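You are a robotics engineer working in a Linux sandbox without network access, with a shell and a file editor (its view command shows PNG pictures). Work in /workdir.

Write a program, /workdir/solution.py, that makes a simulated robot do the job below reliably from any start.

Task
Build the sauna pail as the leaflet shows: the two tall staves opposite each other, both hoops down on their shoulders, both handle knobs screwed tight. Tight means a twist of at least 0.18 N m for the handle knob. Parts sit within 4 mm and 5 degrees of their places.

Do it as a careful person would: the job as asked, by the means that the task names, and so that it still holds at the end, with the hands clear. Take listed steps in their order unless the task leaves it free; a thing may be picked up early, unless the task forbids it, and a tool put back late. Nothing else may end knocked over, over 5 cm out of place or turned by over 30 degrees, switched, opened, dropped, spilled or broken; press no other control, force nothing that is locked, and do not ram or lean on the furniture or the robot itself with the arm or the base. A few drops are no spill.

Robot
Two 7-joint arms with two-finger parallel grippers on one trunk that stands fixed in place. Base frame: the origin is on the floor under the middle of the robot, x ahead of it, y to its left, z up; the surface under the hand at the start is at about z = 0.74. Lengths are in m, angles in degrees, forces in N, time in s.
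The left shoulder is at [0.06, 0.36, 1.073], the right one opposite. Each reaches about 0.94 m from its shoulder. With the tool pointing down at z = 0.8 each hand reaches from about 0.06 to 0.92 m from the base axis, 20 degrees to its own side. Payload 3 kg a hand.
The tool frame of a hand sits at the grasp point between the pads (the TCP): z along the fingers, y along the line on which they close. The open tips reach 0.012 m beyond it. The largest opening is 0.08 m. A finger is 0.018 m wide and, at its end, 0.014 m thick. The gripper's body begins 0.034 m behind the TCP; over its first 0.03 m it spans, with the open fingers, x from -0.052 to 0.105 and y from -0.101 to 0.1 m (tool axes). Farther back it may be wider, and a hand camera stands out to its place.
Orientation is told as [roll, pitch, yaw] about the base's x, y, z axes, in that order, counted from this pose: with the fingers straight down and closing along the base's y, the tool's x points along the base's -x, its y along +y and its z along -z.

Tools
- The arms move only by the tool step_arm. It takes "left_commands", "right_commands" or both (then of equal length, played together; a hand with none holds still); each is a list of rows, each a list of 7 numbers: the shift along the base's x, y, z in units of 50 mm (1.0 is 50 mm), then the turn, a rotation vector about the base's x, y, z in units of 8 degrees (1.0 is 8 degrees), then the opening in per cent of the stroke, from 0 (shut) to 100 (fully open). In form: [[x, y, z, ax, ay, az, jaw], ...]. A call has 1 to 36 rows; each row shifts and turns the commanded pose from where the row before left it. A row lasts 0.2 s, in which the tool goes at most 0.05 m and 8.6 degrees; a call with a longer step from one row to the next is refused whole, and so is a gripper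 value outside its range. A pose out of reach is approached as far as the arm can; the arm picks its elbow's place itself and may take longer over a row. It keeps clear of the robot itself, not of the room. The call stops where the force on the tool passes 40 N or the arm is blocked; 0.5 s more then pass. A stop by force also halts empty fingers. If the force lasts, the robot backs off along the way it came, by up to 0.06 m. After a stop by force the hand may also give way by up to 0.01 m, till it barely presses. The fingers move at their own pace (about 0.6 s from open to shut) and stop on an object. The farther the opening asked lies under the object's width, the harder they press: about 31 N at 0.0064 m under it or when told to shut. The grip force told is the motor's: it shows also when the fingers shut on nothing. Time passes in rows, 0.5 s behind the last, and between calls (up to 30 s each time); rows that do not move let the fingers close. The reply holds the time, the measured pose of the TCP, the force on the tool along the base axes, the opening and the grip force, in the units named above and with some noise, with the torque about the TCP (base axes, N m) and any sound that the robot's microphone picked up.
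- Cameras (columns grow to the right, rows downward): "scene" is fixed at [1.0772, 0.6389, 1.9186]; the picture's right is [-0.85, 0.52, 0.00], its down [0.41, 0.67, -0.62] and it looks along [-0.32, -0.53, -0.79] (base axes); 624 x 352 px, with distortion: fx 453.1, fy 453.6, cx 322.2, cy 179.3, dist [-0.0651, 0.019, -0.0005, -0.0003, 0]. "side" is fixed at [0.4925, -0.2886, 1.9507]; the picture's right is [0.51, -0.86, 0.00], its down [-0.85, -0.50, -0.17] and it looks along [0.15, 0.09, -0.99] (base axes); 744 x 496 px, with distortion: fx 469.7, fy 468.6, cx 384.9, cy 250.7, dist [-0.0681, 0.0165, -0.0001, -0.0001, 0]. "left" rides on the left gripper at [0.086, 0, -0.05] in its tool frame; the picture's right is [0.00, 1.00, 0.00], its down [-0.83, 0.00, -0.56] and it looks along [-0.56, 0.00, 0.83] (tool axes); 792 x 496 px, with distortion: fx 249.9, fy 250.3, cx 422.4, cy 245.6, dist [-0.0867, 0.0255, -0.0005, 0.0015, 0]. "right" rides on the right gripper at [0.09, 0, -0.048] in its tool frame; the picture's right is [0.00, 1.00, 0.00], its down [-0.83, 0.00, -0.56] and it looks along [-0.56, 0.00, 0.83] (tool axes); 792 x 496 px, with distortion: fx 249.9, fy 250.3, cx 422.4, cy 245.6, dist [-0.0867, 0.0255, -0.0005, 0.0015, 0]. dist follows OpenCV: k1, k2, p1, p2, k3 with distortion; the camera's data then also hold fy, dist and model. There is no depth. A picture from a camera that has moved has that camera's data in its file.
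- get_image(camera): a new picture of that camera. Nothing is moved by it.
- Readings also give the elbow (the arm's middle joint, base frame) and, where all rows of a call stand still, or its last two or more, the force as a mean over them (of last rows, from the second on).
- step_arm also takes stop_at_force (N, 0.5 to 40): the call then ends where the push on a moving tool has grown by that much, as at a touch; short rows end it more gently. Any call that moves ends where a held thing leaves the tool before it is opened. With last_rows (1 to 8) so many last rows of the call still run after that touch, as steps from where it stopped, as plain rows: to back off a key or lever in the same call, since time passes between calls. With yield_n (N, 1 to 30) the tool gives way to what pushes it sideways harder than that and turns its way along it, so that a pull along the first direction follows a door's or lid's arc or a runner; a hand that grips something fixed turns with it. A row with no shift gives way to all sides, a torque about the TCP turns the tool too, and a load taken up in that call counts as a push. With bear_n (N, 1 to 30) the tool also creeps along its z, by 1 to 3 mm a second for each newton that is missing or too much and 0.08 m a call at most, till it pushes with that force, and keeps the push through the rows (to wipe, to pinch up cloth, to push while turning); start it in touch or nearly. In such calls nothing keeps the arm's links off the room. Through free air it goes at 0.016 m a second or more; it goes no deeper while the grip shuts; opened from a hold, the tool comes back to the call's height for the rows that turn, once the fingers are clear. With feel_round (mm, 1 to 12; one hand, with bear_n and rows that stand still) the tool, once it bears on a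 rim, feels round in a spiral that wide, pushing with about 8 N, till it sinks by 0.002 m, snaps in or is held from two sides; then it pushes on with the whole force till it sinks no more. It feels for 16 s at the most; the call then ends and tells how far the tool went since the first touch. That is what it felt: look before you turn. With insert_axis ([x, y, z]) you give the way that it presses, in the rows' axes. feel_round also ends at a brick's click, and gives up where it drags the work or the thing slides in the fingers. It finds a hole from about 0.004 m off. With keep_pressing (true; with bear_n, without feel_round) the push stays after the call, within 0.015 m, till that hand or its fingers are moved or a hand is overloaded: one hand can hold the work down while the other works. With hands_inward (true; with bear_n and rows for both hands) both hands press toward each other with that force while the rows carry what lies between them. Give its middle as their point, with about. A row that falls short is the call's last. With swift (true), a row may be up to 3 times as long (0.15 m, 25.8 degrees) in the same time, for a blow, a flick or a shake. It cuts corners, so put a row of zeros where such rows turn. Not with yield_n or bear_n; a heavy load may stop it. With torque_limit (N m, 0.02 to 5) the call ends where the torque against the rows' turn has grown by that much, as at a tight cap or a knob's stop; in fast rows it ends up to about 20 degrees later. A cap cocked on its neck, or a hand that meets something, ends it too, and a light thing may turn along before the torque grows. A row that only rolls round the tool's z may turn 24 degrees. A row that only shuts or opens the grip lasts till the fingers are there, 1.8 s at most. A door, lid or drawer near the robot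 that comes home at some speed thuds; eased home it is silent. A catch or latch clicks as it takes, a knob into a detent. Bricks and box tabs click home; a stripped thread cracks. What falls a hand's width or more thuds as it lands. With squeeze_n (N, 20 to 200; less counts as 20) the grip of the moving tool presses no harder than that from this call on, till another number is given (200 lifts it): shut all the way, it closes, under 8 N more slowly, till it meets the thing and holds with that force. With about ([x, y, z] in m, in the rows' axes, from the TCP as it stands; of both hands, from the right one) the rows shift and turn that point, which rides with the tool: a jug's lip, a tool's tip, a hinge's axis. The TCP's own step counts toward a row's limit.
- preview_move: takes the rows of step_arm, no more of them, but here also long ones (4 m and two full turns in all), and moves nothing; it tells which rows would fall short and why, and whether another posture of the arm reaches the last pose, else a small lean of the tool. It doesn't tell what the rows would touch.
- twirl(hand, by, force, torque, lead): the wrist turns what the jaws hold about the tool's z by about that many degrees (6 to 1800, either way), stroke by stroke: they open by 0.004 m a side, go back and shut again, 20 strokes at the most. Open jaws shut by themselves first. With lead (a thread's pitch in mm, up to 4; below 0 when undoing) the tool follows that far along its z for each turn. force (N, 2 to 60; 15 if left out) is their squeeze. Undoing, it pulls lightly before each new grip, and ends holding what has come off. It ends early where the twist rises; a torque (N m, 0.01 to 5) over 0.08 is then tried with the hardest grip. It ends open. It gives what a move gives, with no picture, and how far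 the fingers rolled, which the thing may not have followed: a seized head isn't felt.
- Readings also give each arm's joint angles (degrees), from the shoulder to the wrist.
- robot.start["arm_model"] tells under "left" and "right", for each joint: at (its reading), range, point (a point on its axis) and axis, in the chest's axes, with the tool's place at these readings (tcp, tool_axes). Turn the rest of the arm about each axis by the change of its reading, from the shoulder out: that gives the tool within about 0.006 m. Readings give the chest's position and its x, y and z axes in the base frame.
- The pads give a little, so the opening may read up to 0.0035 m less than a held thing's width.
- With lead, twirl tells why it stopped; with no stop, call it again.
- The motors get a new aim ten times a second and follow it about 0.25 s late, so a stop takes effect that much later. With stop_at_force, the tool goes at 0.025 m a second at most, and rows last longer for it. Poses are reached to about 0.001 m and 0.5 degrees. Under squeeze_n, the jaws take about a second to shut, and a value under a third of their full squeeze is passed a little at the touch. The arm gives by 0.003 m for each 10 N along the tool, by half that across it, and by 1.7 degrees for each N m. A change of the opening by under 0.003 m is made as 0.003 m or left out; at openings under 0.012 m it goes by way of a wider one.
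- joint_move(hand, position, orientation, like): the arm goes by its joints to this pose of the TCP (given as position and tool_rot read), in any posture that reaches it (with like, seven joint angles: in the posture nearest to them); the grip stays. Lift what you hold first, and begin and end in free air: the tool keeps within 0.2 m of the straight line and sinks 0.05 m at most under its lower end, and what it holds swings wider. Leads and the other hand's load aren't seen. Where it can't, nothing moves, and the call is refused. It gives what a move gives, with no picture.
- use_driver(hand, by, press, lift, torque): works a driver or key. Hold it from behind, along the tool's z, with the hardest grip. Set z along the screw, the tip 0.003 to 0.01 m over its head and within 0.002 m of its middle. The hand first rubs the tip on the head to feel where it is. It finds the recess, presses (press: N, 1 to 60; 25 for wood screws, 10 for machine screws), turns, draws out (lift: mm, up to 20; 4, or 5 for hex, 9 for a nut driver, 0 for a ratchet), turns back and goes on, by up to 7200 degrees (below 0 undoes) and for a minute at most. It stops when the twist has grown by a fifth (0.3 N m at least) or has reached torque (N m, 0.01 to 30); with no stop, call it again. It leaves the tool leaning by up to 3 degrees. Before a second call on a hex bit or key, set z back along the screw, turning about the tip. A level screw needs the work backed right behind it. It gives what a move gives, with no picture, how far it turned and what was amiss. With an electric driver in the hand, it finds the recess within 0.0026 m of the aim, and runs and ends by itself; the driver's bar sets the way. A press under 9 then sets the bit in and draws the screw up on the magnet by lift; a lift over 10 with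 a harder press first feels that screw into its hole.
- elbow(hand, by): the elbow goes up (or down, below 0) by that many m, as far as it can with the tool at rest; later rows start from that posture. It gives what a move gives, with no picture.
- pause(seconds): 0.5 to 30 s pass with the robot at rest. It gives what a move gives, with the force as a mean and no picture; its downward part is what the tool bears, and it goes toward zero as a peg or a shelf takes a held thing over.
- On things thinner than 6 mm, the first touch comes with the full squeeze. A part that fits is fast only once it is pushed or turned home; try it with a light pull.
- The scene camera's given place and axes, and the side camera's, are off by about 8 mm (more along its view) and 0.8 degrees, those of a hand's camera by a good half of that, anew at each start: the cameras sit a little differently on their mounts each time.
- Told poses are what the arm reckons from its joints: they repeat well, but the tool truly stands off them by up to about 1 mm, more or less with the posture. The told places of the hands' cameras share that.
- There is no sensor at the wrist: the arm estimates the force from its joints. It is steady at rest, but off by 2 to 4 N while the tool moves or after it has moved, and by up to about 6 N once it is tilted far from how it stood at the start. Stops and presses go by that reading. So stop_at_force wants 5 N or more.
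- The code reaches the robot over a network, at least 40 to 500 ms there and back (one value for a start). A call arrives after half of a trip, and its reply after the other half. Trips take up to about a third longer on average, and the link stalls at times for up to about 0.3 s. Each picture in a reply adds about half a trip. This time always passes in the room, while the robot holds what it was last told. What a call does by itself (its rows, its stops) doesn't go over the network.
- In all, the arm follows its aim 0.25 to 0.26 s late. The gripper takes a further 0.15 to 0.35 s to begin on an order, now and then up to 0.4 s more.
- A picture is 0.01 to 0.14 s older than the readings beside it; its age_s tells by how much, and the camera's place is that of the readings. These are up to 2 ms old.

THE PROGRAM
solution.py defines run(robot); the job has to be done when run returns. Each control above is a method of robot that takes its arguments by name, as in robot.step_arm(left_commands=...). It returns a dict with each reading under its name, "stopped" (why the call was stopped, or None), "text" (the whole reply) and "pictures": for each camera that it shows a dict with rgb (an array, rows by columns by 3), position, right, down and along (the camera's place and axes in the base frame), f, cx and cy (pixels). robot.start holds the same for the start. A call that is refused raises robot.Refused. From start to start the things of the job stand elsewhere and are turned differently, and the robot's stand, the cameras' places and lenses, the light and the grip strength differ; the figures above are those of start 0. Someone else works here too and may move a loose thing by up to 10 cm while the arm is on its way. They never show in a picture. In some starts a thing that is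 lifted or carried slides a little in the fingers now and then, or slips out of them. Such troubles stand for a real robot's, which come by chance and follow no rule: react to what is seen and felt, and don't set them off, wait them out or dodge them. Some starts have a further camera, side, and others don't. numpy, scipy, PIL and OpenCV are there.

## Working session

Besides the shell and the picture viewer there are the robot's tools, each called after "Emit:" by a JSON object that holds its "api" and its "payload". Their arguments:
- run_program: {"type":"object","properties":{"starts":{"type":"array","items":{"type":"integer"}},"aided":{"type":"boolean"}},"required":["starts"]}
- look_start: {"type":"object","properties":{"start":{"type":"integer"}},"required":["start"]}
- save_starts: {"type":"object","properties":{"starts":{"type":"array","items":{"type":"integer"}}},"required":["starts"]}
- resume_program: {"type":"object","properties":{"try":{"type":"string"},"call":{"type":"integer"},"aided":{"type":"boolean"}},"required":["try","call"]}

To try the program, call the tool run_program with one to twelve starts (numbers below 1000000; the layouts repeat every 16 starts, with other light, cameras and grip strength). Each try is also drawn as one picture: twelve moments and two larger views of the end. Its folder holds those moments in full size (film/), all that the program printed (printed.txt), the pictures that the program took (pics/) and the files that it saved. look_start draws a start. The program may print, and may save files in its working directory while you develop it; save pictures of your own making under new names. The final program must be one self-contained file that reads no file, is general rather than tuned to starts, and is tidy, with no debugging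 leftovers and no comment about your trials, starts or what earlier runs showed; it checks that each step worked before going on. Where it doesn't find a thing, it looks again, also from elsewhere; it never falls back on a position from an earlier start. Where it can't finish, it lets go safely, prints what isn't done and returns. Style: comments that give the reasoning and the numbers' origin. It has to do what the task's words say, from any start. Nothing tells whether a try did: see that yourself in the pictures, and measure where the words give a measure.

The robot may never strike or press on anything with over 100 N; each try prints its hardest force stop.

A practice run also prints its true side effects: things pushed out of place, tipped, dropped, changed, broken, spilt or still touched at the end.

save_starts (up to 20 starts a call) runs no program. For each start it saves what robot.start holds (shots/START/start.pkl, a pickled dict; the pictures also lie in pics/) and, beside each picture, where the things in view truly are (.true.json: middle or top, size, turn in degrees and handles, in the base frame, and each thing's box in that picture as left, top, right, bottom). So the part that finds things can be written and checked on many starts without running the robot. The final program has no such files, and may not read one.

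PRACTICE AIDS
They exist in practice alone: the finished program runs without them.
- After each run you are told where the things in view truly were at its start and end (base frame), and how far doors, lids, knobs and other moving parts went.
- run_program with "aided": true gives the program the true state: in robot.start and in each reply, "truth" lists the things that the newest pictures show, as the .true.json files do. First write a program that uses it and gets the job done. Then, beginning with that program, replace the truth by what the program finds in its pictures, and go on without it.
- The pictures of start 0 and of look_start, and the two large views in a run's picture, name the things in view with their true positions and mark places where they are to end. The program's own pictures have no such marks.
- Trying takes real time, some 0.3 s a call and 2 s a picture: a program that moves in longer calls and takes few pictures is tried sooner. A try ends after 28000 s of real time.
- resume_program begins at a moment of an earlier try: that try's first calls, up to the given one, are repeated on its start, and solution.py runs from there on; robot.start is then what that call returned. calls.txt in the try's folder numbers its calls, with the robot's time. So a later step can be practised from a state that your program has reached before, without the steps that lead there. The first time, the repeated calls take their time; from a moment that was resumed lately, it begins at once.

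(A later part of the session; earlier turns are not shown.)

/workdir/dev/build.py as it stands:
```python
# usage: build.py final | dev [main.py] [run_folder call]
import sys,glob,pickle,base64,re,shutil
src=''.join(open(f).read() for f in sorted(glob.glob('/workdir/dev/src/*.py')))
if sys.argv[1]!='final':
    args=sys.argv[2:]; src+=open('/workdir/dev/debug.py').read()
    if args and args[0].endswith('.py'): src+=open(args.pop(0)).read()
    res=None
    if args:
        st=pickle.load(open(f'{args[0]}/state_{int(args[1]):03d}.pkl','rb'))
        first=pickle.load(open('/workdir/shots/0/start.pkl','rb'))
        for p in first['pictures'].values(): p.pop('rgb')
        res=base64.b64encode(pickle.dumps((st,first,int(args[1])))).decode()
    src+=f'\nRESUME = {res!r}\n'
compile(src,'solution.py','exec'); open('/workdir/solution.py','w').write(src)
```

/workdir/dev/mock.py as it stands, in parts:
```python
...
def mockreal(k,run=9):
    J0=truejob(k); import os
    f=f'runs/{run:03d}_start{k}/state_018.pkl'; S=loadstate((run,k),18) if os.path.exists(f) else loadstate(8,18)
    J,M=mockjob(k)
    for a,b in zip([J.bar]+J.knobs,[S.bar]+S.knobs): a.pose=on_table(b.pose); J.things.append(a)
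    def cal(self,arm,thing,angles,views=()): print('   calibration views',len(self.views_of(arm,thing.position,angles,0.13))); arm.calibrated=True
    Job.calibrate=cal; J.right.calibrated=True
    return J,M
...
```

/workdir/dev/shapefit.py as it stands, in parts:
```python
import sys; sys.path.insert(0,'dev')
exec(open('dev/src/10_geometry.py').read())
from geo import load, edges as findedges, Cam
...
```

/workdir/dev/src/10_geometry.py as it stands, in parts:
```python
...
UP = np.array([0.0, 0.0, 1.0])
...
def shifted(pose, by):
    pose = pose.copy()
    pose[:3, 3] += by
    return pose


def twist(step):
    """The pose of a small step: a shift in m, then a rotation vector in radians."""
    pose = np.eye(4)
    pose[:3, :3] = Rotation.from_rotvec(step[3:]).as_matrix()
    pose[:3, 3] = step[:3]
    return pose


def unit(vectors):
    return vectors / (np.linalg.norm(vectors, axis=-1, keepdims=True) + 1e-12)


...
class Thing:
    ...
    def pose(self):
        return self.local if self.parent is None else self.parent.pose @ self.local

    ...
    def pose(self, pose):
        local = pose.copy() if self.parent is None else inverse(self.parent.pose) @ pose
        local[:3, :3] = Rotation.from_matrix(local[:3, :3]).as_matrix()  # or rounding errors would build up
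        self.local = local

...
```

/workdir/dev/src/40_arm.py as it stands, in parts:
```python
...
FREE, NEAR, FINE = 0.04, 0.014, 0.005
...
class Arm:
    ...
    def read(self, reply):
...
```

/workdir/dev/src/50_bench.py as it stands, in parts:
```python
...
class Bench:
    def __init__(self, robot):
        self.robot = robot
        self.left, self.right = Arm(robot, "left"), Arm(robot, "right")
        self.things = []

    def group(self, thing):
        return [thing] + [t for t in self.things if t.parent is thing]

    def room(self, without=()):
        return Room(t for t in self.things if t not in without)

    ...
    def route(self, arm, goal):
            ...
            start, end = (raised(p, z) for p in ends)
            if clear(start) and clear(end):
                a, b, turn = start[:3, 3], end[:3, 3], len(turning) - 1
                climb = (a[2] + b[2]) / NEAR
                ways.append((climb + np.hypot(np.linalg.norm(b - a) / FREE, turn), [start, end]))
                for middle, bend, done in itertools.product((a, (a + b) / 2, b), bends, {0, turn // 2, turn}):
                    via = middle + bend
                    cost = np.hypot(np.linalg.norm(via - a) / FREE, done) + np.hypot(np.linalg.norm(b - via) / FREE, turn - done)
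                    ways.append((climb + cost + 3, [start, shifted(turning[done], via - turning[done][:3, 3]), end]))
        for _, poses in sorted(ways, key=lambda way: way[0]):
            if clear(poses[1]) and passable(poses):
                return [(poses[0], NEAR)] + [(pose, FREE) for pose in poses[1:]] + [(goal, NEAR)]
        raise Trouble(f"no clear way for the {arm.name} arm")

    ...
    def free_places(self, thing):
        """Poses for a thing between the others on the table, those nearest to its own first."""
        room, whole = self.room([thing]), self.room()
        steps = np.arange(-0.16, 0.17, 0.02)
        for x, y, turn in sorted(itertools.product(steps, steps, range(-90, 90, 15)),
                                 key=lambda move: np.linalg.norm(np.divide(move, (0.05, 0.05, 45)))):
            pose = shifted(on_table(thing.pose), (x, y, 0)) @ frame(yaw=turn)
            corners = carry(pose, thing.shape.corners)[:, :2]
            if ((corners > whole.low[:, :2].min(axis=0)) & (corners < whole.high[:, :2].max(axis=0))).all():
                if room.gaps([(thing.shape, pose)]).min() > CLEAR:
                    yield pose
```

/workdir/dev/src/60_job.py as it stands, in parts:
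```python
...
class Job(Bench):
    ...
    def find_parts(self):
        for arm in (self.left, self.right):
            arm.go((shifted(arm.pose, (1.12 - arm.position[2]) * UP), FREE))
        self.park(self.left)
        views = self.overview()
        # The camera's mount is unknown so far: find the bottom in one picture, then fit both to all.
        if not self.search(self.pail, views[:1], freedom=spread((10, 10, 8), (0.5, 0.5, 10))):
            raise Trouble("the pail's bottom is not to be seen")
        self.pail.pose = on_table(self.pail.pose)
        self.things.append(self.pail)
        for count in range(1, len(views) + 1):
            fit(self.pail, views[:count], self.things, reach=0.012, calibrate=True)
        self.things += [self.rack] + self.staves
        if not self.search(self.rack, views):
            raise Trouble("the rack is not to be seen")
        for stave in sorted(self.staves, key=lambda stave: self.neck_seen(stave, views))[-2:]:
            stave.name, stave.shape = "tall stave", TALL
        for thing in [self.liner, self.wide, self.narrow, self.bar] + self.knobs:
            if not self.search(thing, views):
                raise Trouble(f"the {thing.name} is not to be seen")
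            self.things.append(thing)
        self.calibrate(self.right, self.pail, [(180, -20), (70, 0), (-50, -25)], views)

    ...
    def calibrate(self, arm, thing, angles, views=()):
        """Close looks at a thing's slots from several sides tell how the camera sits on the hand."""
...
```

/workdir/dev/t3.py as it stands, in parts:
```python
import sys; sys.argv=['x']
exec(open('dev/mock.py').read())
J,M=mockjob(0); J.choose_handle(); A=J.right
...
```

```bash
cd /workdir && python - <<'E'
p='dev/src/50_bench.py'; s=open(p).read()
s=s.replace('''                    ways.append((climb + cost + 3, [start, shifted(turning[done], via - turning[done][:3, 3]), end]))
''','''                    ways.append((climb + cost + 3, [start, placed(turning[done], via), end]))
                # A long turn may need a detour to where the arm reaches with the hand any way round.
                via = (a + b) / 2 - arm.shoulder
                via = arm.shoulder + 0.5 * unit(via * (1, 1, 0)) + via * UP
                cost = (np.linalg.norm(via - a) + np.linalg.norm(via - b)) / FREE + turn
                ways.append((climb + cost + 6, [start] + [placed(turning[done], via) for done in (0, turn // 2, turn)] + [end]))
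''')
s=s.replace('''        room, whole = self.room([thing]), self.room()
''','''        room = self.room([thing])
''').replace("if ((corners > whole.low[:, :2].min(axis=0)) & (corners < whole.high[:, :2].max(axis=0))).all():","if ((corners > self.area[0]) & (corners < self.area[1])).all():")
s=s.replace('''        self.things = []

    def group''','''        self.things = []
        self.area = None  # the part of the table that the things were found on

    def group''')
open(p,'w').write(s)
p='dev/src/10_geometry.py'; s=open(p).read()
s=s.replace('''def twist(''','''def placed(pose, position):
    return shifted(pose, position - pose[:3, 3])


def twist(''')
open(p,'w').write(s)
p='dev/src/60_job.py'; s=open(p).read()
s=s.replace('''        self.calibrate(self.right, self.pail''','''        room = self.room()
        self.area = room.low[:, :2].min(axis=0), room.high[:, :2].max(axis=0)
        self.calibrate(self.right, self.pail''')
open(p,'w').write(s)
p='dev/mock.py'; s=open(p).read()
s=s.replace("    Job.calibrate=cal;","    room=J.room(); J.area=room.low[:,:2].min(axis=0),room.high[:,:2].max(axis=0)\n    Job.calibrate=cal;")
open(p,'w').write(s)
E
(timeout 550 python dev/mock.py q 5 8 > /tmp/o1 2>&1 & timeout 550 python dev/mock.py q 11 12 >/tmp/o2 2>&1; wait; cat /tmp/o1 /tmp/o2 | grep -v -e 'knob' -e liner -e calib)
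```

```text
  t=40 cpu=2 pick left wide hoop [853.  38. 740.] yaw -92.0 tilt 0.0 [-0.046 -0.08   0.017] [-122.    0.    0.]
  t=52 cpu=2 pick left wide hoop [853.  38. 740.] yaw -77.0 tilt 0.0 [-0.108  0.     0.017] [103.  37.  -0.]
  t=115 cpu=9 pick right narrow hoop [ 817. -462.  740.] yaw -89.0 tilt 0.0 [0.1   0.    0.014] [-89.   0.   0.]
  t=181 cpu=16 pick right handle bar [ 564.4 -178.4  740. ] yaw 93.2 tilt 0.0 [0.03  0.    0.016] [93. 20.  0.]
5 ok phi0=33 t=259 calls=76 pics=38 cpu=31 swivel=17
  t=41 cpu=2 pick left wide hoop [850.  70. 740.] yaw -52.0 tilt 0.0 [-0.108  0.     0.017] [128.  37.  -0.]
  t=104 cpu=9 pick right narrow hoop [ 810. -450.  740.] yaw -90.0 tilt 0.0 [0.1   0.    0.014] [-90.   0.   0.]
  t=162 cpu=13 pick right handle bar [ 564.4 -178.4  740. ] yaw 93.2 tilt 0.0 [0.06  0.    0.014] [93.  0.  0.]
8 ok phi0=33 t=248 calls=69 pics=36 cpu=24 swivel=20
  t=26 cpu=2 pick left wide hoop [829.  77. 740.] yaw -67.0 tilt 0.0 [-0.108  0.     0.017] [113.  37.  -0.]
  t=66 cpu=5 pick right narrow hoop [ 810. -450.  740.] yaw -90.0 tilt 0.0 [0.1   0.    0.014] [-90.   0.   0.]
11 TROUBLE the handle bar is out of reach phi0=34 t=127 calls=38 pics=22 cpu=11 swivel=18
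  t=40 cpu=2 pick left wide hoop [819. 128. 740.] yaw -88.0 tilt 0.0 [-0.108  0.     0.017] [92. 37.  0.]
  t=102 cpu=9 pick right narrow hoop [ 812. -490.  740.] yaw -92.0 tilt 0.0 [0.1   0.    0.014] [-92.   0.   0.]
  t=166 cpu=13 pick right handle bar [ 564.4 -178.4  740. ] yaw 93.2 tilt 0.0 [0.06  0.    0.016] [93. 20.  0.]
12 ok phi0=33 t=247 calls=69 pics=36 cpu=26 swivel=17
```

```bash
cd /workdir && python dev/build.py dev
```

```text
(no output)
```

Emit:
{"api": "run_program", "payload": {"starts": [0,2,3,4,9,11], "aided": true}}

```text
start 0: the program crashed; ended at 77 s after 32 calls; force stops 1, the hardest at 40 N; side effects: pail ear1 is still touched; picture: runs/010_start0/film.png
truly, at the start (base frame, m): pail bottom middle [0.74, -0.18, 0.754], turned -86.0 degrees; tall handle stave middle [0.648, 0.231, 0.866], turned 85.0 degrees; short stave middle [0.557, -0.026, 0.819], turned 85.0 degrees; short stave middle [0.562, 0.026, 0.819], turned 85.0 degrees; short stave middle [0.567, 0.079, 0.819], turned 85.0 degrees; short stave middle [0.572, 0.132, 0.819], turned 85.0 degrees; short stave middle [0.577, 0.185, 0.819], turned 85.0 degrees; tall handle stave middle [0.643, 0.178, 0.866], turned 85.0 degrees; short stave middle [0.582, 0.237, 0.819], turned 85.0 degrees; short stave middle [0.623, -0.033, 0.819], turned 85.0 degrees; short stave middle [0.628, 0.02, 0.819], turned 85.0 degrees; short stave middle [0.633, 0.073, 0.819], turned 85.0 degrees; short stave middle [0.638, 0.126, 0.819], turned 85.0 degrees; wide hoop middle [0.805, 0.055, 0.752], turned -88.0 degrees; narrow hoop middle [0.819, -0.458, 0.747], turned -91.0 degrees; pail liner middle [0.632, -0.595, 0.809], turned -89.0 degrees
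truly, at the end (base frame, m): pail bottom middle [0.74, -0.179, 0.754], turned -86.0 degrees; tall handle stave middle [0.648, 0.231, 0.866], turned 85.0 degrees; short stave middle [0.557, -0.026, 0.819], turned 85.0 degrees; short stave middle [0.562, 0.026, 0.819], turned 85.0 degrees; short stave middle [0.567, 0.079, 0.819], turned 85.0 degrees; short stave middle [0.572, 0.132, 0.819], turned 85.0 degrees; short stave middle [0.577, 0.185, 0.819], turned 85.0 degrees; tall handle stave middle [0.665, -0.228, 0.928], turned 124.0 degrees; short stave middle [0.582, 0.237, 0.819], turned 85.0 degrees; short stave middle [0.623, -0.033, 0.819], turned 85.0 degrees; short stave middle [0.628, 0.02, 0.819], turned 85.0 degrees; short stave middle [0.633, 0.073, 0.819], turned 85.0 degrees; short stave middle [0.638, 0.126, 0.819], turned 85.0 degrees; wide hoop middle [0.805, 0.055, 0.752], turned -88.0 degrees; narrow hoop middle [0.819, -0.458, 0.747], turned -91.0 degrees; pail liner middle [0.632, -0.595, 0.809], turned -89.0 degrees
 File "solution.py", line 1163, in lower
    self.sight(arm)
    ~~~~~~~~~~^^^^^
  File "solution.py", line 1150, in sight
    views = [arm.look()]
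             ~~~~~~~~^^
  File "solution.py", line 1323, in new
    if after: after(self, c, r, *a, **k)
              ~~~~~^^^^^^^^^^^^^^^^^^^^^
  File "solution.py", line 1328, in _looked
    pickle.dump(dict(lens=lens, arm=arm.name, state=plain(JOB), truth=TAP.last.get('truth')), open(f'look_{TAP.n:03d}.pkl', 'wb'))
    ~~~~~~~~~~~^^^^^^^^^^^^^^^^^^^^^^^^^^^^^^^^^^^^^^^^^^^^^^^^^^^^^^^^^^^^^^^^^^^^^^^^^^^^^^^^^^^^^^^^^^^^^^^^^^^^^^^^^^^^^^^^^^^
_pickle.PicklingError: Can't pickle <class '<run_path>.Grip'>: import of module '<run_path>' failed

Traceback (most recent call last):
  File "solution.py", line 1360, in run
    checkpoint('end'); print('calls', TAP.n, 'clock', TAP.clock, 'cpu', round(time.process_time()))
    ~~~~~~~~~~^^^^^^^
  File "solution.py", line 1309, in checkpoint
    if TAP: pickle.dump(plain(JOB), open(f'state_{TAP.n:03d}.pkl', 'wb')); say('STATE', TAP.n, tag)
            ~~~~~~~~~~~^^^^^^^^^^^^^^^^^^^^^^^^^^^^^^^^^^^^^^^^^^^^^^^^^^
_pickle.PicklingError: Can't pickle <class '<run_path>.Grip'>: import of module '<run_path>' failed

start 2: the program crashed; ended at 71 s after 26 calls; force stops 0; side effects: pail ear1 is still touched; picture: runs/010_start2/film.png
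truly, at the start (base frame, m): pail bottom middle [0.735, -0.194, 0.754], turned -89.0 degrees; tall handle stave middle [0.66, 0.214, 0.866], turned 88.0 degrees; short stave middle [0.583, -0.049, 0.819], turned 88.0 degrees; short stave middle [0.586, 0.004, 0.819], turned 88.0 degrees; short stave middle [0.588, 0.057, 0.819], turned 88.0 degrees; short stave middle [0.59, 0.11, 0.819], turned 88.0 degrees; short stave middle [0.592, 0.163, 0.819], turned 88.0 degrees; tall handle stave middle [0.658, 0.161, 0.866], turned 88.0 degrees; short stave middle [0.594, 0.216, 0.819], turned 88.0 degrees; short stave middle [0.649, -0.051, 0.819], turned 88.0 degrees; short stave middle [0.652, 0.002, 0.819], turned 88.0 degrees; short stave middle [0.654, 0.055, 0.819], turned 88.0 degrees; short stave middle [0.656, 0.108, 0.819], turned 88.0 degrees; wide hoop middle [0.809, 0.05, 0.752], turned -88.0 degrees; narrow hoop middle [0.82, -0.444, 0.747], turned -85.0 degrees; pail liner middle [0.616, -0.571, 0.809], turned -93.0 degrees
truly, at the end (base frame, m): pail bottom middle [0.735, -0.194, 0.754], turned -89.0 degrees; tall handle stave middle [0.66, 0.214, 0.866], turned 88.0 degrees; short stave middle [0.583, -0.049, 0.819], turned 88.0 degrees; short stave middle [0.586, 0.004, 0.819], turned 88.0 degrees; short stave middle [0.588, 0.057, 0.819], turned 88.0 degrees; short stave middle [0.59, 0.11, 0.819], turned 88.0 degrees; short stave middle [0.592, 0.163, 0.819], turned 88.0 degrees; tall handle stave middle [0.658, -0.242, 0.927], turned 122.0 degrees; short stave middle [0.594, 0.216, 0.819], turned 88.0 degrees; short stave middle [0.649, -0.051, 0.819], turned 88.0 degrees; short stave middle [0.652, 0.002, 0.819], turned 88.0 degrees; short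 stave middle [0.654, 0.055, 0.819], turned 88.0 degrees; short stave middle [0.656, 0.108, 0.819], turned 88.0 degrees; wide hoop middle [0.809, 0.05, 0.752], turned -88.0 degrees; narrow hoop middle [0.82, -0.444, 0.747], turned -85.0 degrees; pail liner middle [0.616, -0.571, 0.809], turned -93.0 degrees
 File "solution.py", line 1163, in lower
    self.sight(arm)
    ~~~~~~~~~~^^^^^
  File "solution.py", line 1150, in sight
    views = [arm.look()]
             ~~~~~~~~^^
  File "solution.py", line 1323, in new
    if after: after(self, c, r, *a, **k)
              ~~~~~^^^^^^^^^^^^^^^^^^^^^
  File "solution.py", line 1328, in _looked
    pickle.dump(dict(lens=lens, arm=arm.name, state=plain(JOB), truth=TAP.last.get('truth')), open(f'look_{TAP.n:03d}.pkl', 'wb'))
    ~~~~~~~~~~~^^^^^^^^^^^^^^^^^^^^^^^^^^^^^^^^^^^^^^^^^^^^^^^^^^^^^^^^^^^^^^^^^^^^^^^^^^^^^^^^^^^^^^^^^^^^^^^^^^^^^^^^^^^^^^^^^^^
_pickle.PicklingError: Can't pickle <class '<run_path>.Grip'>: import of module '<run_path>' failed

Traceback (most recent call last):
  File "solution.py", line 1360, in run
    checkpoint('end'); print('calls', TAP.n, 'clock', TAP.clock, 'cpu', round(time.process_time()))
    ~~~~~~~~~~^^^^^^^
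  File "solution.py", line 1309, in checkpoint
    if TAP: pickle.dump(plain(JOB), open(f'state_{TAP.n:03d}.pkl', 'wb')); say('STATE', TAP.n, tag)
            ~~~~~~~~~~~^^^^^^^^^^^^^^^^^^^^^^^^^^^^^^^^^^^^^^^^^^^^^^^^^^
_pickle.PicklingError: Can't pickle <class '<run_path>.Grip'>: import of module '<run_path>' failed

start 3: the program crashed; ended at 67 s after 24 calls; force stops 0; side effects: pail ear0 on the floor; picture: runs/010_start3/film.png
truly, at the start (base frame, m): pail bottom middle [0.736, -0.2, 0.754], turned -91.0 degrees; tall handle stave middle [0.637, 0.224, 0.866], turned 86.0 degrees; short stave middle [0.554, -0.036, 0.819], turned 86.0 degrees; short stave middle [0.558, 0.017, 0.819], turned 86.0 degrees; short stave middle [0.561, 0.07, 0.819], turned 86.0 degrees; short stave middle [0.564, 0.123, 0.819], turned 86.0 degrees; short stave middle [0.568, 0.175, 0.819], turned 86.0 degrees; tall handle stave middle [0.633, 0.171, 0.866], turned 86.0 degrees; short stave middle [0.571, 0.228, 0.819], turned 86.0 degrees; short stave middle [0.62, -0.04, 0.819], turned 86.0 degrees; short stave middle [0.623, 0.013, 0.819], turned 86.0 degrees; short stave middle [0.627, 0.065, 0.819], turned 86.0 degrees; short stave middle [0.63, 0.118, 0.819], turned 86.0 degrees; wide hoop middle [0.858, 0.074, 0.752], turned -58.0 degrees; narrow hoop middle [0.81, -0.431, 0.747], turned -91.0 degrees; pail liner middle [0.62, -0.566, 0.809], turned -83.0 degrees
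truly, at the end (base frame, m): pail bottom middle [0.736, -0.2, 0.754], turned -91.0 degrees; tall handle stave middle [0.675, 0.72, 0.549], turned 13.0 degrees; short stave middle [0.554, -0.036, 0.819], turned 86.0 degrees; short stave middle [0.558, 0.017, 0.819], turned 86.0 degrees; short stave middle [0.561, 0.07, 0.819], turned 86.0 degrees; short stave middle [0.564, 0.123, 0.819], turned 86.0 degrees; short stave middle [0.568, 0.175, 0.819], turned 86.0 degrees; tall handle stave middle [0.633, 0.171, 0.866], turned 86.0 degrees; short stave middle [0.573, 0.228, 0.82], turned 86.0 degrees; short stave middle [0.62, -0.04, 0.819], turned 86.0 degrees; short stave middle [0.623, 0.013, 0.819], turned 86.0 degrees; short stave middle [0.627, 0.065, 0.819], turned 86.0 degrees; short stave middle [0.63, 0.118, 0.819], turned 86.0 degrees; wide hoop middle [0.858, 0.074, 0.752], turned -58.0 degrees; narrow hoop middle [0.81, -0.431, 0.747], turned -91.0 degrees; pail liner middle [0.62, -0.566, 0.809], turned -83.0 degrees
0.006)])
    ~~~~~~~~~~^^^^^^^^^^^^^^^^^^^^^^^^^^^^^^^^^^^^^^^^^^^^^^^^^^^^^^^^^^^^^^^^^^^^^^^^^^^^^^^^^^^^^^^^^^^^^^^^^^^^^^^^
  File "solution.py", line 1161, in lower
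    self.travel(arm, holding(stops[0]))
    ~~~~~~~~~~~^^^^^^^^^^^^^^^^^^^^^^^^
  File "solution.py", line 1322, in new
    r = old(self, *a, **k)
  File "solution.py", line 824, in travel
    arm.go(*self.route(arm, goal), rest=1)
    ~~~~~~^^^^^^^^^^^^^^^^^^^^^^^^^^^^^^^^
  File "solution.py", line 693, in go
    raise Trouble(f"the {self.name} arm was stopped: {stopped}")
<run_path>.Trouble: the right arm was stopped: stopped in row 23 (right hand): the held thing left the tool; the commanded pose is now the measured one

Traceback (most recent call last):
  File "solution.py", line 1360, in run
    checkpoint('end'); print('calls', TAP.n, 'clock', TAP.clock, 'cpu', round(time.process_time()))
    ~~~~~~~~~~^^^^^^^
  File "solution.py", line 1309, in checkpoint
    if TAP: pickle.dump(plain(JOB), open(f'state_{TAP.n:03d}.pkl', 'wb')); say('STATE', TAP.n, tag)
            ~~~~~~~~~~~^^^^^^^^^^^^^^^^^^^^^^^^^^^^^^^^^^^^^^^^^^^^^^^^^^
_pickle.PicklingError: Can't pickle <class '<run_path>.Grip'>: import of module '<run_path>' failed

start 4: the program crashed; ended at 80 s after 32 calls; force stops 0; side effects: pail ear1 is still touched; picture: runs/010_start4/film.png
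truly, at the start (base frame, m): pail bottom middle [0.782, -0.209, 0.754], turned -74.0 degrees; tall handle stave middle [0.664, 0.233, 0.866], turned 89.0 degrees; short stave middle [0.595, -0.032, 0.819], turned 89.0 degrees; short stave middle [0.596, 0.021, 0.819], turned 89.0 degrees; short stave middle [0.596, 0.074, 0.819], turned 89.0 degrees; short stave middle [0.597, 0.127, 0.819], turned 89.0 degrees; short stave middle [0.598, 0.18, 0.819], turned 89.0 degrees; tall handle stave middle [0.664, 0.18, 0.866], turned 89.0 degrees; short stave middle [0.598, 0.233, 0.819], turned 89.0 degrees; short stave middle [0.661, -0.032, 0.819], turned 89.0 degrees; short stave middle [0.662, 0.021, 0.819], turned 89.0 degrees; short stave middle [0.662, 0.074, 0.819], turned 89.0 degrees; short stave middle [0.663, 0.127, 0.819], turned 89.0 degrees; wide hoop middle [0.808, 0.086, 0.752], turned -95.0 degrees; narrow hoop middle [0.825, -0.454, 0.747], turned -91.0 degrees; pail liner middle [0.619, -0.553, 0.809], turned -85.0 degrees
truly, at the end (base frame, m): pail bottom middle [0.741, -0.217, 0.754], turned -74.0 degrees; tall handle stave middle [0.664, 0.233, 0.866], turned 89.0 degrees; short stave middle [0.595, -0.032, 0.819], turned 89.0 degrees; short stave middle [0.596, 0.021, 0.819], turned 89.0 degrees; short stave middle [0.596, 0.074, 0.819], turned 89.0 degrees; short stave middle [0.597, 0.127, 0.819], turned 89.0 degrees; short stave middle [0.598, 0.18, 0.819], turned 89.0 degrees; tall handle stave middle [0.828, -0.192, 0.915], turned -74.0 degrees; short stave middle [0.598, 0.233, 0.819], turned 89.0 degrees; short stave middle [0.661, -0.032, 0.819], turned 89.0 degrees; short stave middle [0.662, 0.021, 0.819], turned 89.0 degrees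; short stave middle [0.662, 0.074, 0.819], turned 89.0 degrees; short stave middle [0.663, 0.127, 0.819], turned 89.0 degrees; wide hoop middle [0.808, 0.086, 0.752], turned -95.0 degrees; narrow hoop middle [0.825, -0.454, 0.747], turned -91.0 degrees; pail liner middle [0.619, -0.553, 0.809], turned -85.0 degrees
 File "solution.py", line 1163, in lower
    self.sight(arm)
    ~~~~~~~~~~^^^^^
  File "solution.py", line 1150, in sight
    views = [arm.look()]
             ~~~~~~~~^^
  File "solution.py", line 1323, in new
    if after: after(self, c, r, *a, **k)
              ~~~~~^^^^^^^^^^^^^^^^^^^^^
  File "solution.py", line 1328, in _looked
    pickle.dump(dict(lens=lens, arm=arm.name, state=plain(JOB), truth=TAP.last.get('truth')), open(f'look_{TAP.n:03d}.pkl', 'wb'))
    ~~~~~~~~~~~^^^^^^^^^^^^^^^^^^^^^^^^^^^^^^^^^^^^^^^^^^^^^^^^^^^^^^^^^^^^^^^^^^^^^^^^^^^^^^^^^^^^^^^^^^^^^^^^^^^^^^^^^^^^^^^^^^^
_pickle.PicklingError: Can't pickle <class '<run_path>.Grip'>: import of module '<run_path>' failed

Traceback (most recent call last):
  File "solution.py", line 1360, in run
    checkpoint('end'); print('calls', TAP.n, 'clock', TAP.clock, 'cpu', round(time.process_time()))
    ~~~~~~~~~~^^^^^^^
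  File "solution.py", line 1309, in checkpoint
    if TAP: pickle.dump(plain(JOB), open(f'state_{TAP.n:03d}.pkl', 'wb')); say('STATE', TAP.n, tag)
            ~~~~~~~~~~~^^^^^^^^^^^^^^^^^^^^^^^^^^^^^^^^^^^^^^^^^^^^^^^^^^
_pickle.PicklingError: Can't pickle <class '<run_path>.Grip'>: import of module '<run_path>' failed

start 9: the program crashed; ended at 78 s after 32 calls; force stops 0; side effects: pail ear1 is still touched; picture: runs/010_start9/film.png
truly, at the start (base frame, m): pail bottom middle [0.752, -0.202, 0.754], turned -99.0 degrees; tall handle stave middle [0.635, 0.24, 0.866], turned 89.0 degrees; short stave middle [0.563, -0.023, 0.819], turned 89.0 degrees; short stave middle [0.564, 0.03, 0.819], turned 89.0 degrees; short stave middle [0.565, 0.083, 0.819], turned 89.0 degrees; short stave middle [0.567, 0.136, 0.819], turned 89.0 degrees; short stave middle [0.568, 0.189, 0.819], turned 89.0 degrees; tall handle stave middle [0.634, 0.187, 0.866], turned 89.0 degrees; short stave middle [0.569, 0.242, 0.819], turned 89.0 degrees; short stave middle [0.629, -0.024, 0.819], turned 89.0 degrees; short stave middle [0.63, 0.029, 0.819], turned 89.0 degrees; short stave middle [0.631, 0.081, 0.819], turned 89.0 degrees; short stave middle [0.633, 0.134, 0.819], turned 89.0 degrees; wide hoop middle [0.803, 0.06, 0.752], turned -70.0 degrees; narrow hoop middle [0.81, -0.489, 0.747], turned -86.0 degrees; pail liner middle [0.61, -0.593, 0.809], turned -90.0 degrees
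truly, at the end (base frame, m): pail bottom middle [0.738, -0.205, 0.754], turned -99.0 degrees; tall handle stave middle [0.635, 0.24, 0.866], turned 89.0 degrees; short stave middle [0.563, -0.023, 0.819], turned 89.0 degrees; short stave middle [0.564, 0.03, 0.819], turned 89.0 degrees; short stave middle [0.565, 0.083, 0.819], turned 89.0 degrees; short stave middle [0.567, 0.136, 0.819], turned 89.0 degrees; short stave middle [0.568, 0.189, 0.819], turned 89.0 degrees; tall handle stave middle [0.655, -0.236, 0.929], turned 111.0 degrees; short stave middle [0.569, 0.242, 0.819], turned 89.0 degrees; short stave middle [0.629, -0.024, 0.819], turned 89.0 degrees; short stave middle [0.63, 0.029, 0.819], turned 89.0 degrees; short stave middle [0.631, 0.081, 0.819], turned 89.0 degrees; short stave middle [0.633, 0.134, 0.819], turned 89.0 degrees; wide hoop middle [0.803, 0.06, 0.752], turned -70.0 degrees; narrow hoop middle [0.81, -0.489, 0.747], turned -86.0 degrees; pail liner middle [0.61, -0.593, 0.809], turned -90.0 degrees
 File "solution.py", line 1163, in lower
    self.sight(arm)
    ~~~~~~~~~~^^^^^
  File "solution.py", line 1150, in sight
    views = [arm.look()]
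             ~~~~~~~~^^
  File "solution.py", line 1323, in new
    if after: after(self, c, r, *a, **k)
              ~~~~~^^^^^^^^^^^^^^^^^^^^^
  File "solution.py", line 1328, in _looked
    pickle.dump(dict(lens=lens, arm=arm.name, state=plain(JOB), truth=TAP.last.get('truth')), open(f'look_{TAP.n:03d}.pkl', 'wb'))
    ~~~~~~~~~~~^^^^^^^^^^^^^^^^^^^^^^^^^^^^^^^^^^^^^^^^^^^^^^^^^^^^^^^^^^^^^^^^^^^^^^^^^^^^^^^^^^^^^^^^^^^^^^^^^^^^^^^^^^^^^^^^^^^
_pickle.PicklingError: Can't pickle <class '<run_path>.Grip'>: import of module '<run_path>' failed

Traceback (most recent call last):
  File "solution.py", line 1360, in run
    checkpoint('end'); print('calls', TAP.n, 'clock', TAP.clock, 'cpu', round(time.process_time()))
    ~~~~~~~~~~^^^^^^^
  File "solution.py", line 1309, in checkpoint
    if TAP: pickle.dump(plain(JOB), open(f'state_{TAP.n:03d}.pkl', 'wb')); say('STATE', TAP.n, tag)
            ~~~~~~~~~~~^^^^^^^^^^^^^^^^^^^^^^^^^^^^^^^^^^^^^^^^^^^^^^^^^^
_pickle.PicklingError: Can't pickle <class '<run_path>.Grip'>: import of module '<run_path>' failed

start 11: the program crashed; ended at 71 s after 26 calls; force stops 0; side effects: pail ear1 is still touched; picture: runs/010_start11/film.png
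truly, at the start (base frame, m): pail bottom middle [0.722, -0.186, 0.754], turned -86.0 degrees; tall handle stave middle [0.63, 0.249, 0.866], turned 94.0 degrees; short stave middle [0.582, -0.02, 0.819], turned 94.0 degrees; short stave middle [0.578, 0.033, 0.819], turned 94.0 degrees; short stave middle [0.575, 0.086, 0.819], turned 94.0 degrees; short stave middle [0.571, 0.139, 0.819], turned 94.0 degrees; short stave middle [0.567, 0.192, 0.819], turned 94.0 degrees; tall handle stave middle [0.633, 0.196, 0.866], turned 94.0 degrees; short stave middle [0.564, 0.245, 0.819], turned 94.0 degrees; short stave middle [0.648, -0.015, 0.819], turned 94.0 degrees; short stave middle [0.644, 0.038, 0.819], turned 94.0 degrees; short stave middle [0.641, 0.09, 0.819], turned 94.0 degrees; short stave middle [0.637, 0.143, 0.819], turned 94.0 degrees; wide hoop middle [0.829, 0.077, 0.752], turned -67.0 degrees; narrow hoop middle [0.81, -0.45, 0.747], turned -90.0 degrees; pail liner middle [0.631, -0.581, 0.809], turned -91.0 degrees
truly, at the end (base frame, m): pail bottom middle [0.722, -0.186, 0.754], turned -86.0 degrees; tall handle stave middle [0.63, 0.249, 0.866], turned 94.0 degrees; short stave middle [0.582, -0.02, 0.819], turned 94.0 degrees; short stave middle [0.578, 0.033, 0.819], turned 94.0 degrees; short stave middle [0.575, 0.086, 0.819], turned 94.0 degrees; short stave middle [0.571, 0.139, 0.819], turned 94.0 degrees; short stave middle [0.567, 0.192, 0.819], turned 94.0 degrees; tall handle stave middle [0.648, -0.236, 0.928], turned 123.0 degrees; short stave middle [0.564, 0.245, 0.819], turned 94.0 degrees; short stave middle [0.648, -0.015, 0.819], turned 94.0 degrees; short stave middle [0.644, 0.038, 0.819], turned 94.0 degrees;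 short stave middle [0.641, 0.09, 0.819], turned 94.0 degrees; short stave middle [0.637, 0.143, 0.819], turned 94.0 degrees; wide hoop middle [0.829, 0.077, 0.752], turned -67.0 degrees; narrow hoop middle [0.81, -0.45, 0.747], turned -90.0 degrees; pail liner middle [0.631, -0.581, 0.809], turned -91.0 degrees
 File "solution.py", line 1163, in lower
    self.sight(arm)
    ~~~~~~~~~~^^^^^
  File "solution.py", line 1150, in sight
    views = [arm.look()]
             ~~~~~~~~^^
  File "solution.py", line 1323, in new
    if after: after(self, c, r, *a, **k)
              ~~~~~^^^^^^^^^^^^^^^^^^^^^
  File "solution.py", line 1328, in _looked
    pickle.dump(dict(lens=lens, arm=arm.name, state=plain(JOB), truth=TAP.last.get('truth')), open(f'look_{TAP.n:03d}.pkl', 'wb'))
    ~~~~~~~~~~~^^^^^^^^^^^^^^^^^^^^^^^^^^^^^^^^^^^^^^^^^^^^^^^^^^^^^^^^^^^^^^^^^^^^^^^^^^^^^^^^^^^^^^^^^^^^^^^^^^^^^^^^^^^^^^^^^^^
_pickle.PicklingError: Can't pickle <class '<run_path>.Grip'>: import of module '<run_path>' failed

Traceback (most recent call last):
  File "solution.py", line 1360, in run
    checkpoint('end'); print('calls', TAP.n, 'clock', TAP.clock, 'cpu', round(time.process_time()))
    ~~~~~~~~~~^^^^^^^
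  File "solution.py", line 1309, in checkpoint
    if TAP: pickle.dump(plain(JOB), open(f'state_{TAP.n:03d}.pkl', 'wb')); say('STATE', TAP.n, tag)
            ~~~~~~~~~~~^^^^^^^^^^^^^^^^^^^^^^^^^^^^^^^^^^^^^^^^^^^^^^^^^^
_pickle.PicklingError: Can't pickle <class '<run_path>.Grip'>: import of module '<run_path>' failed
```

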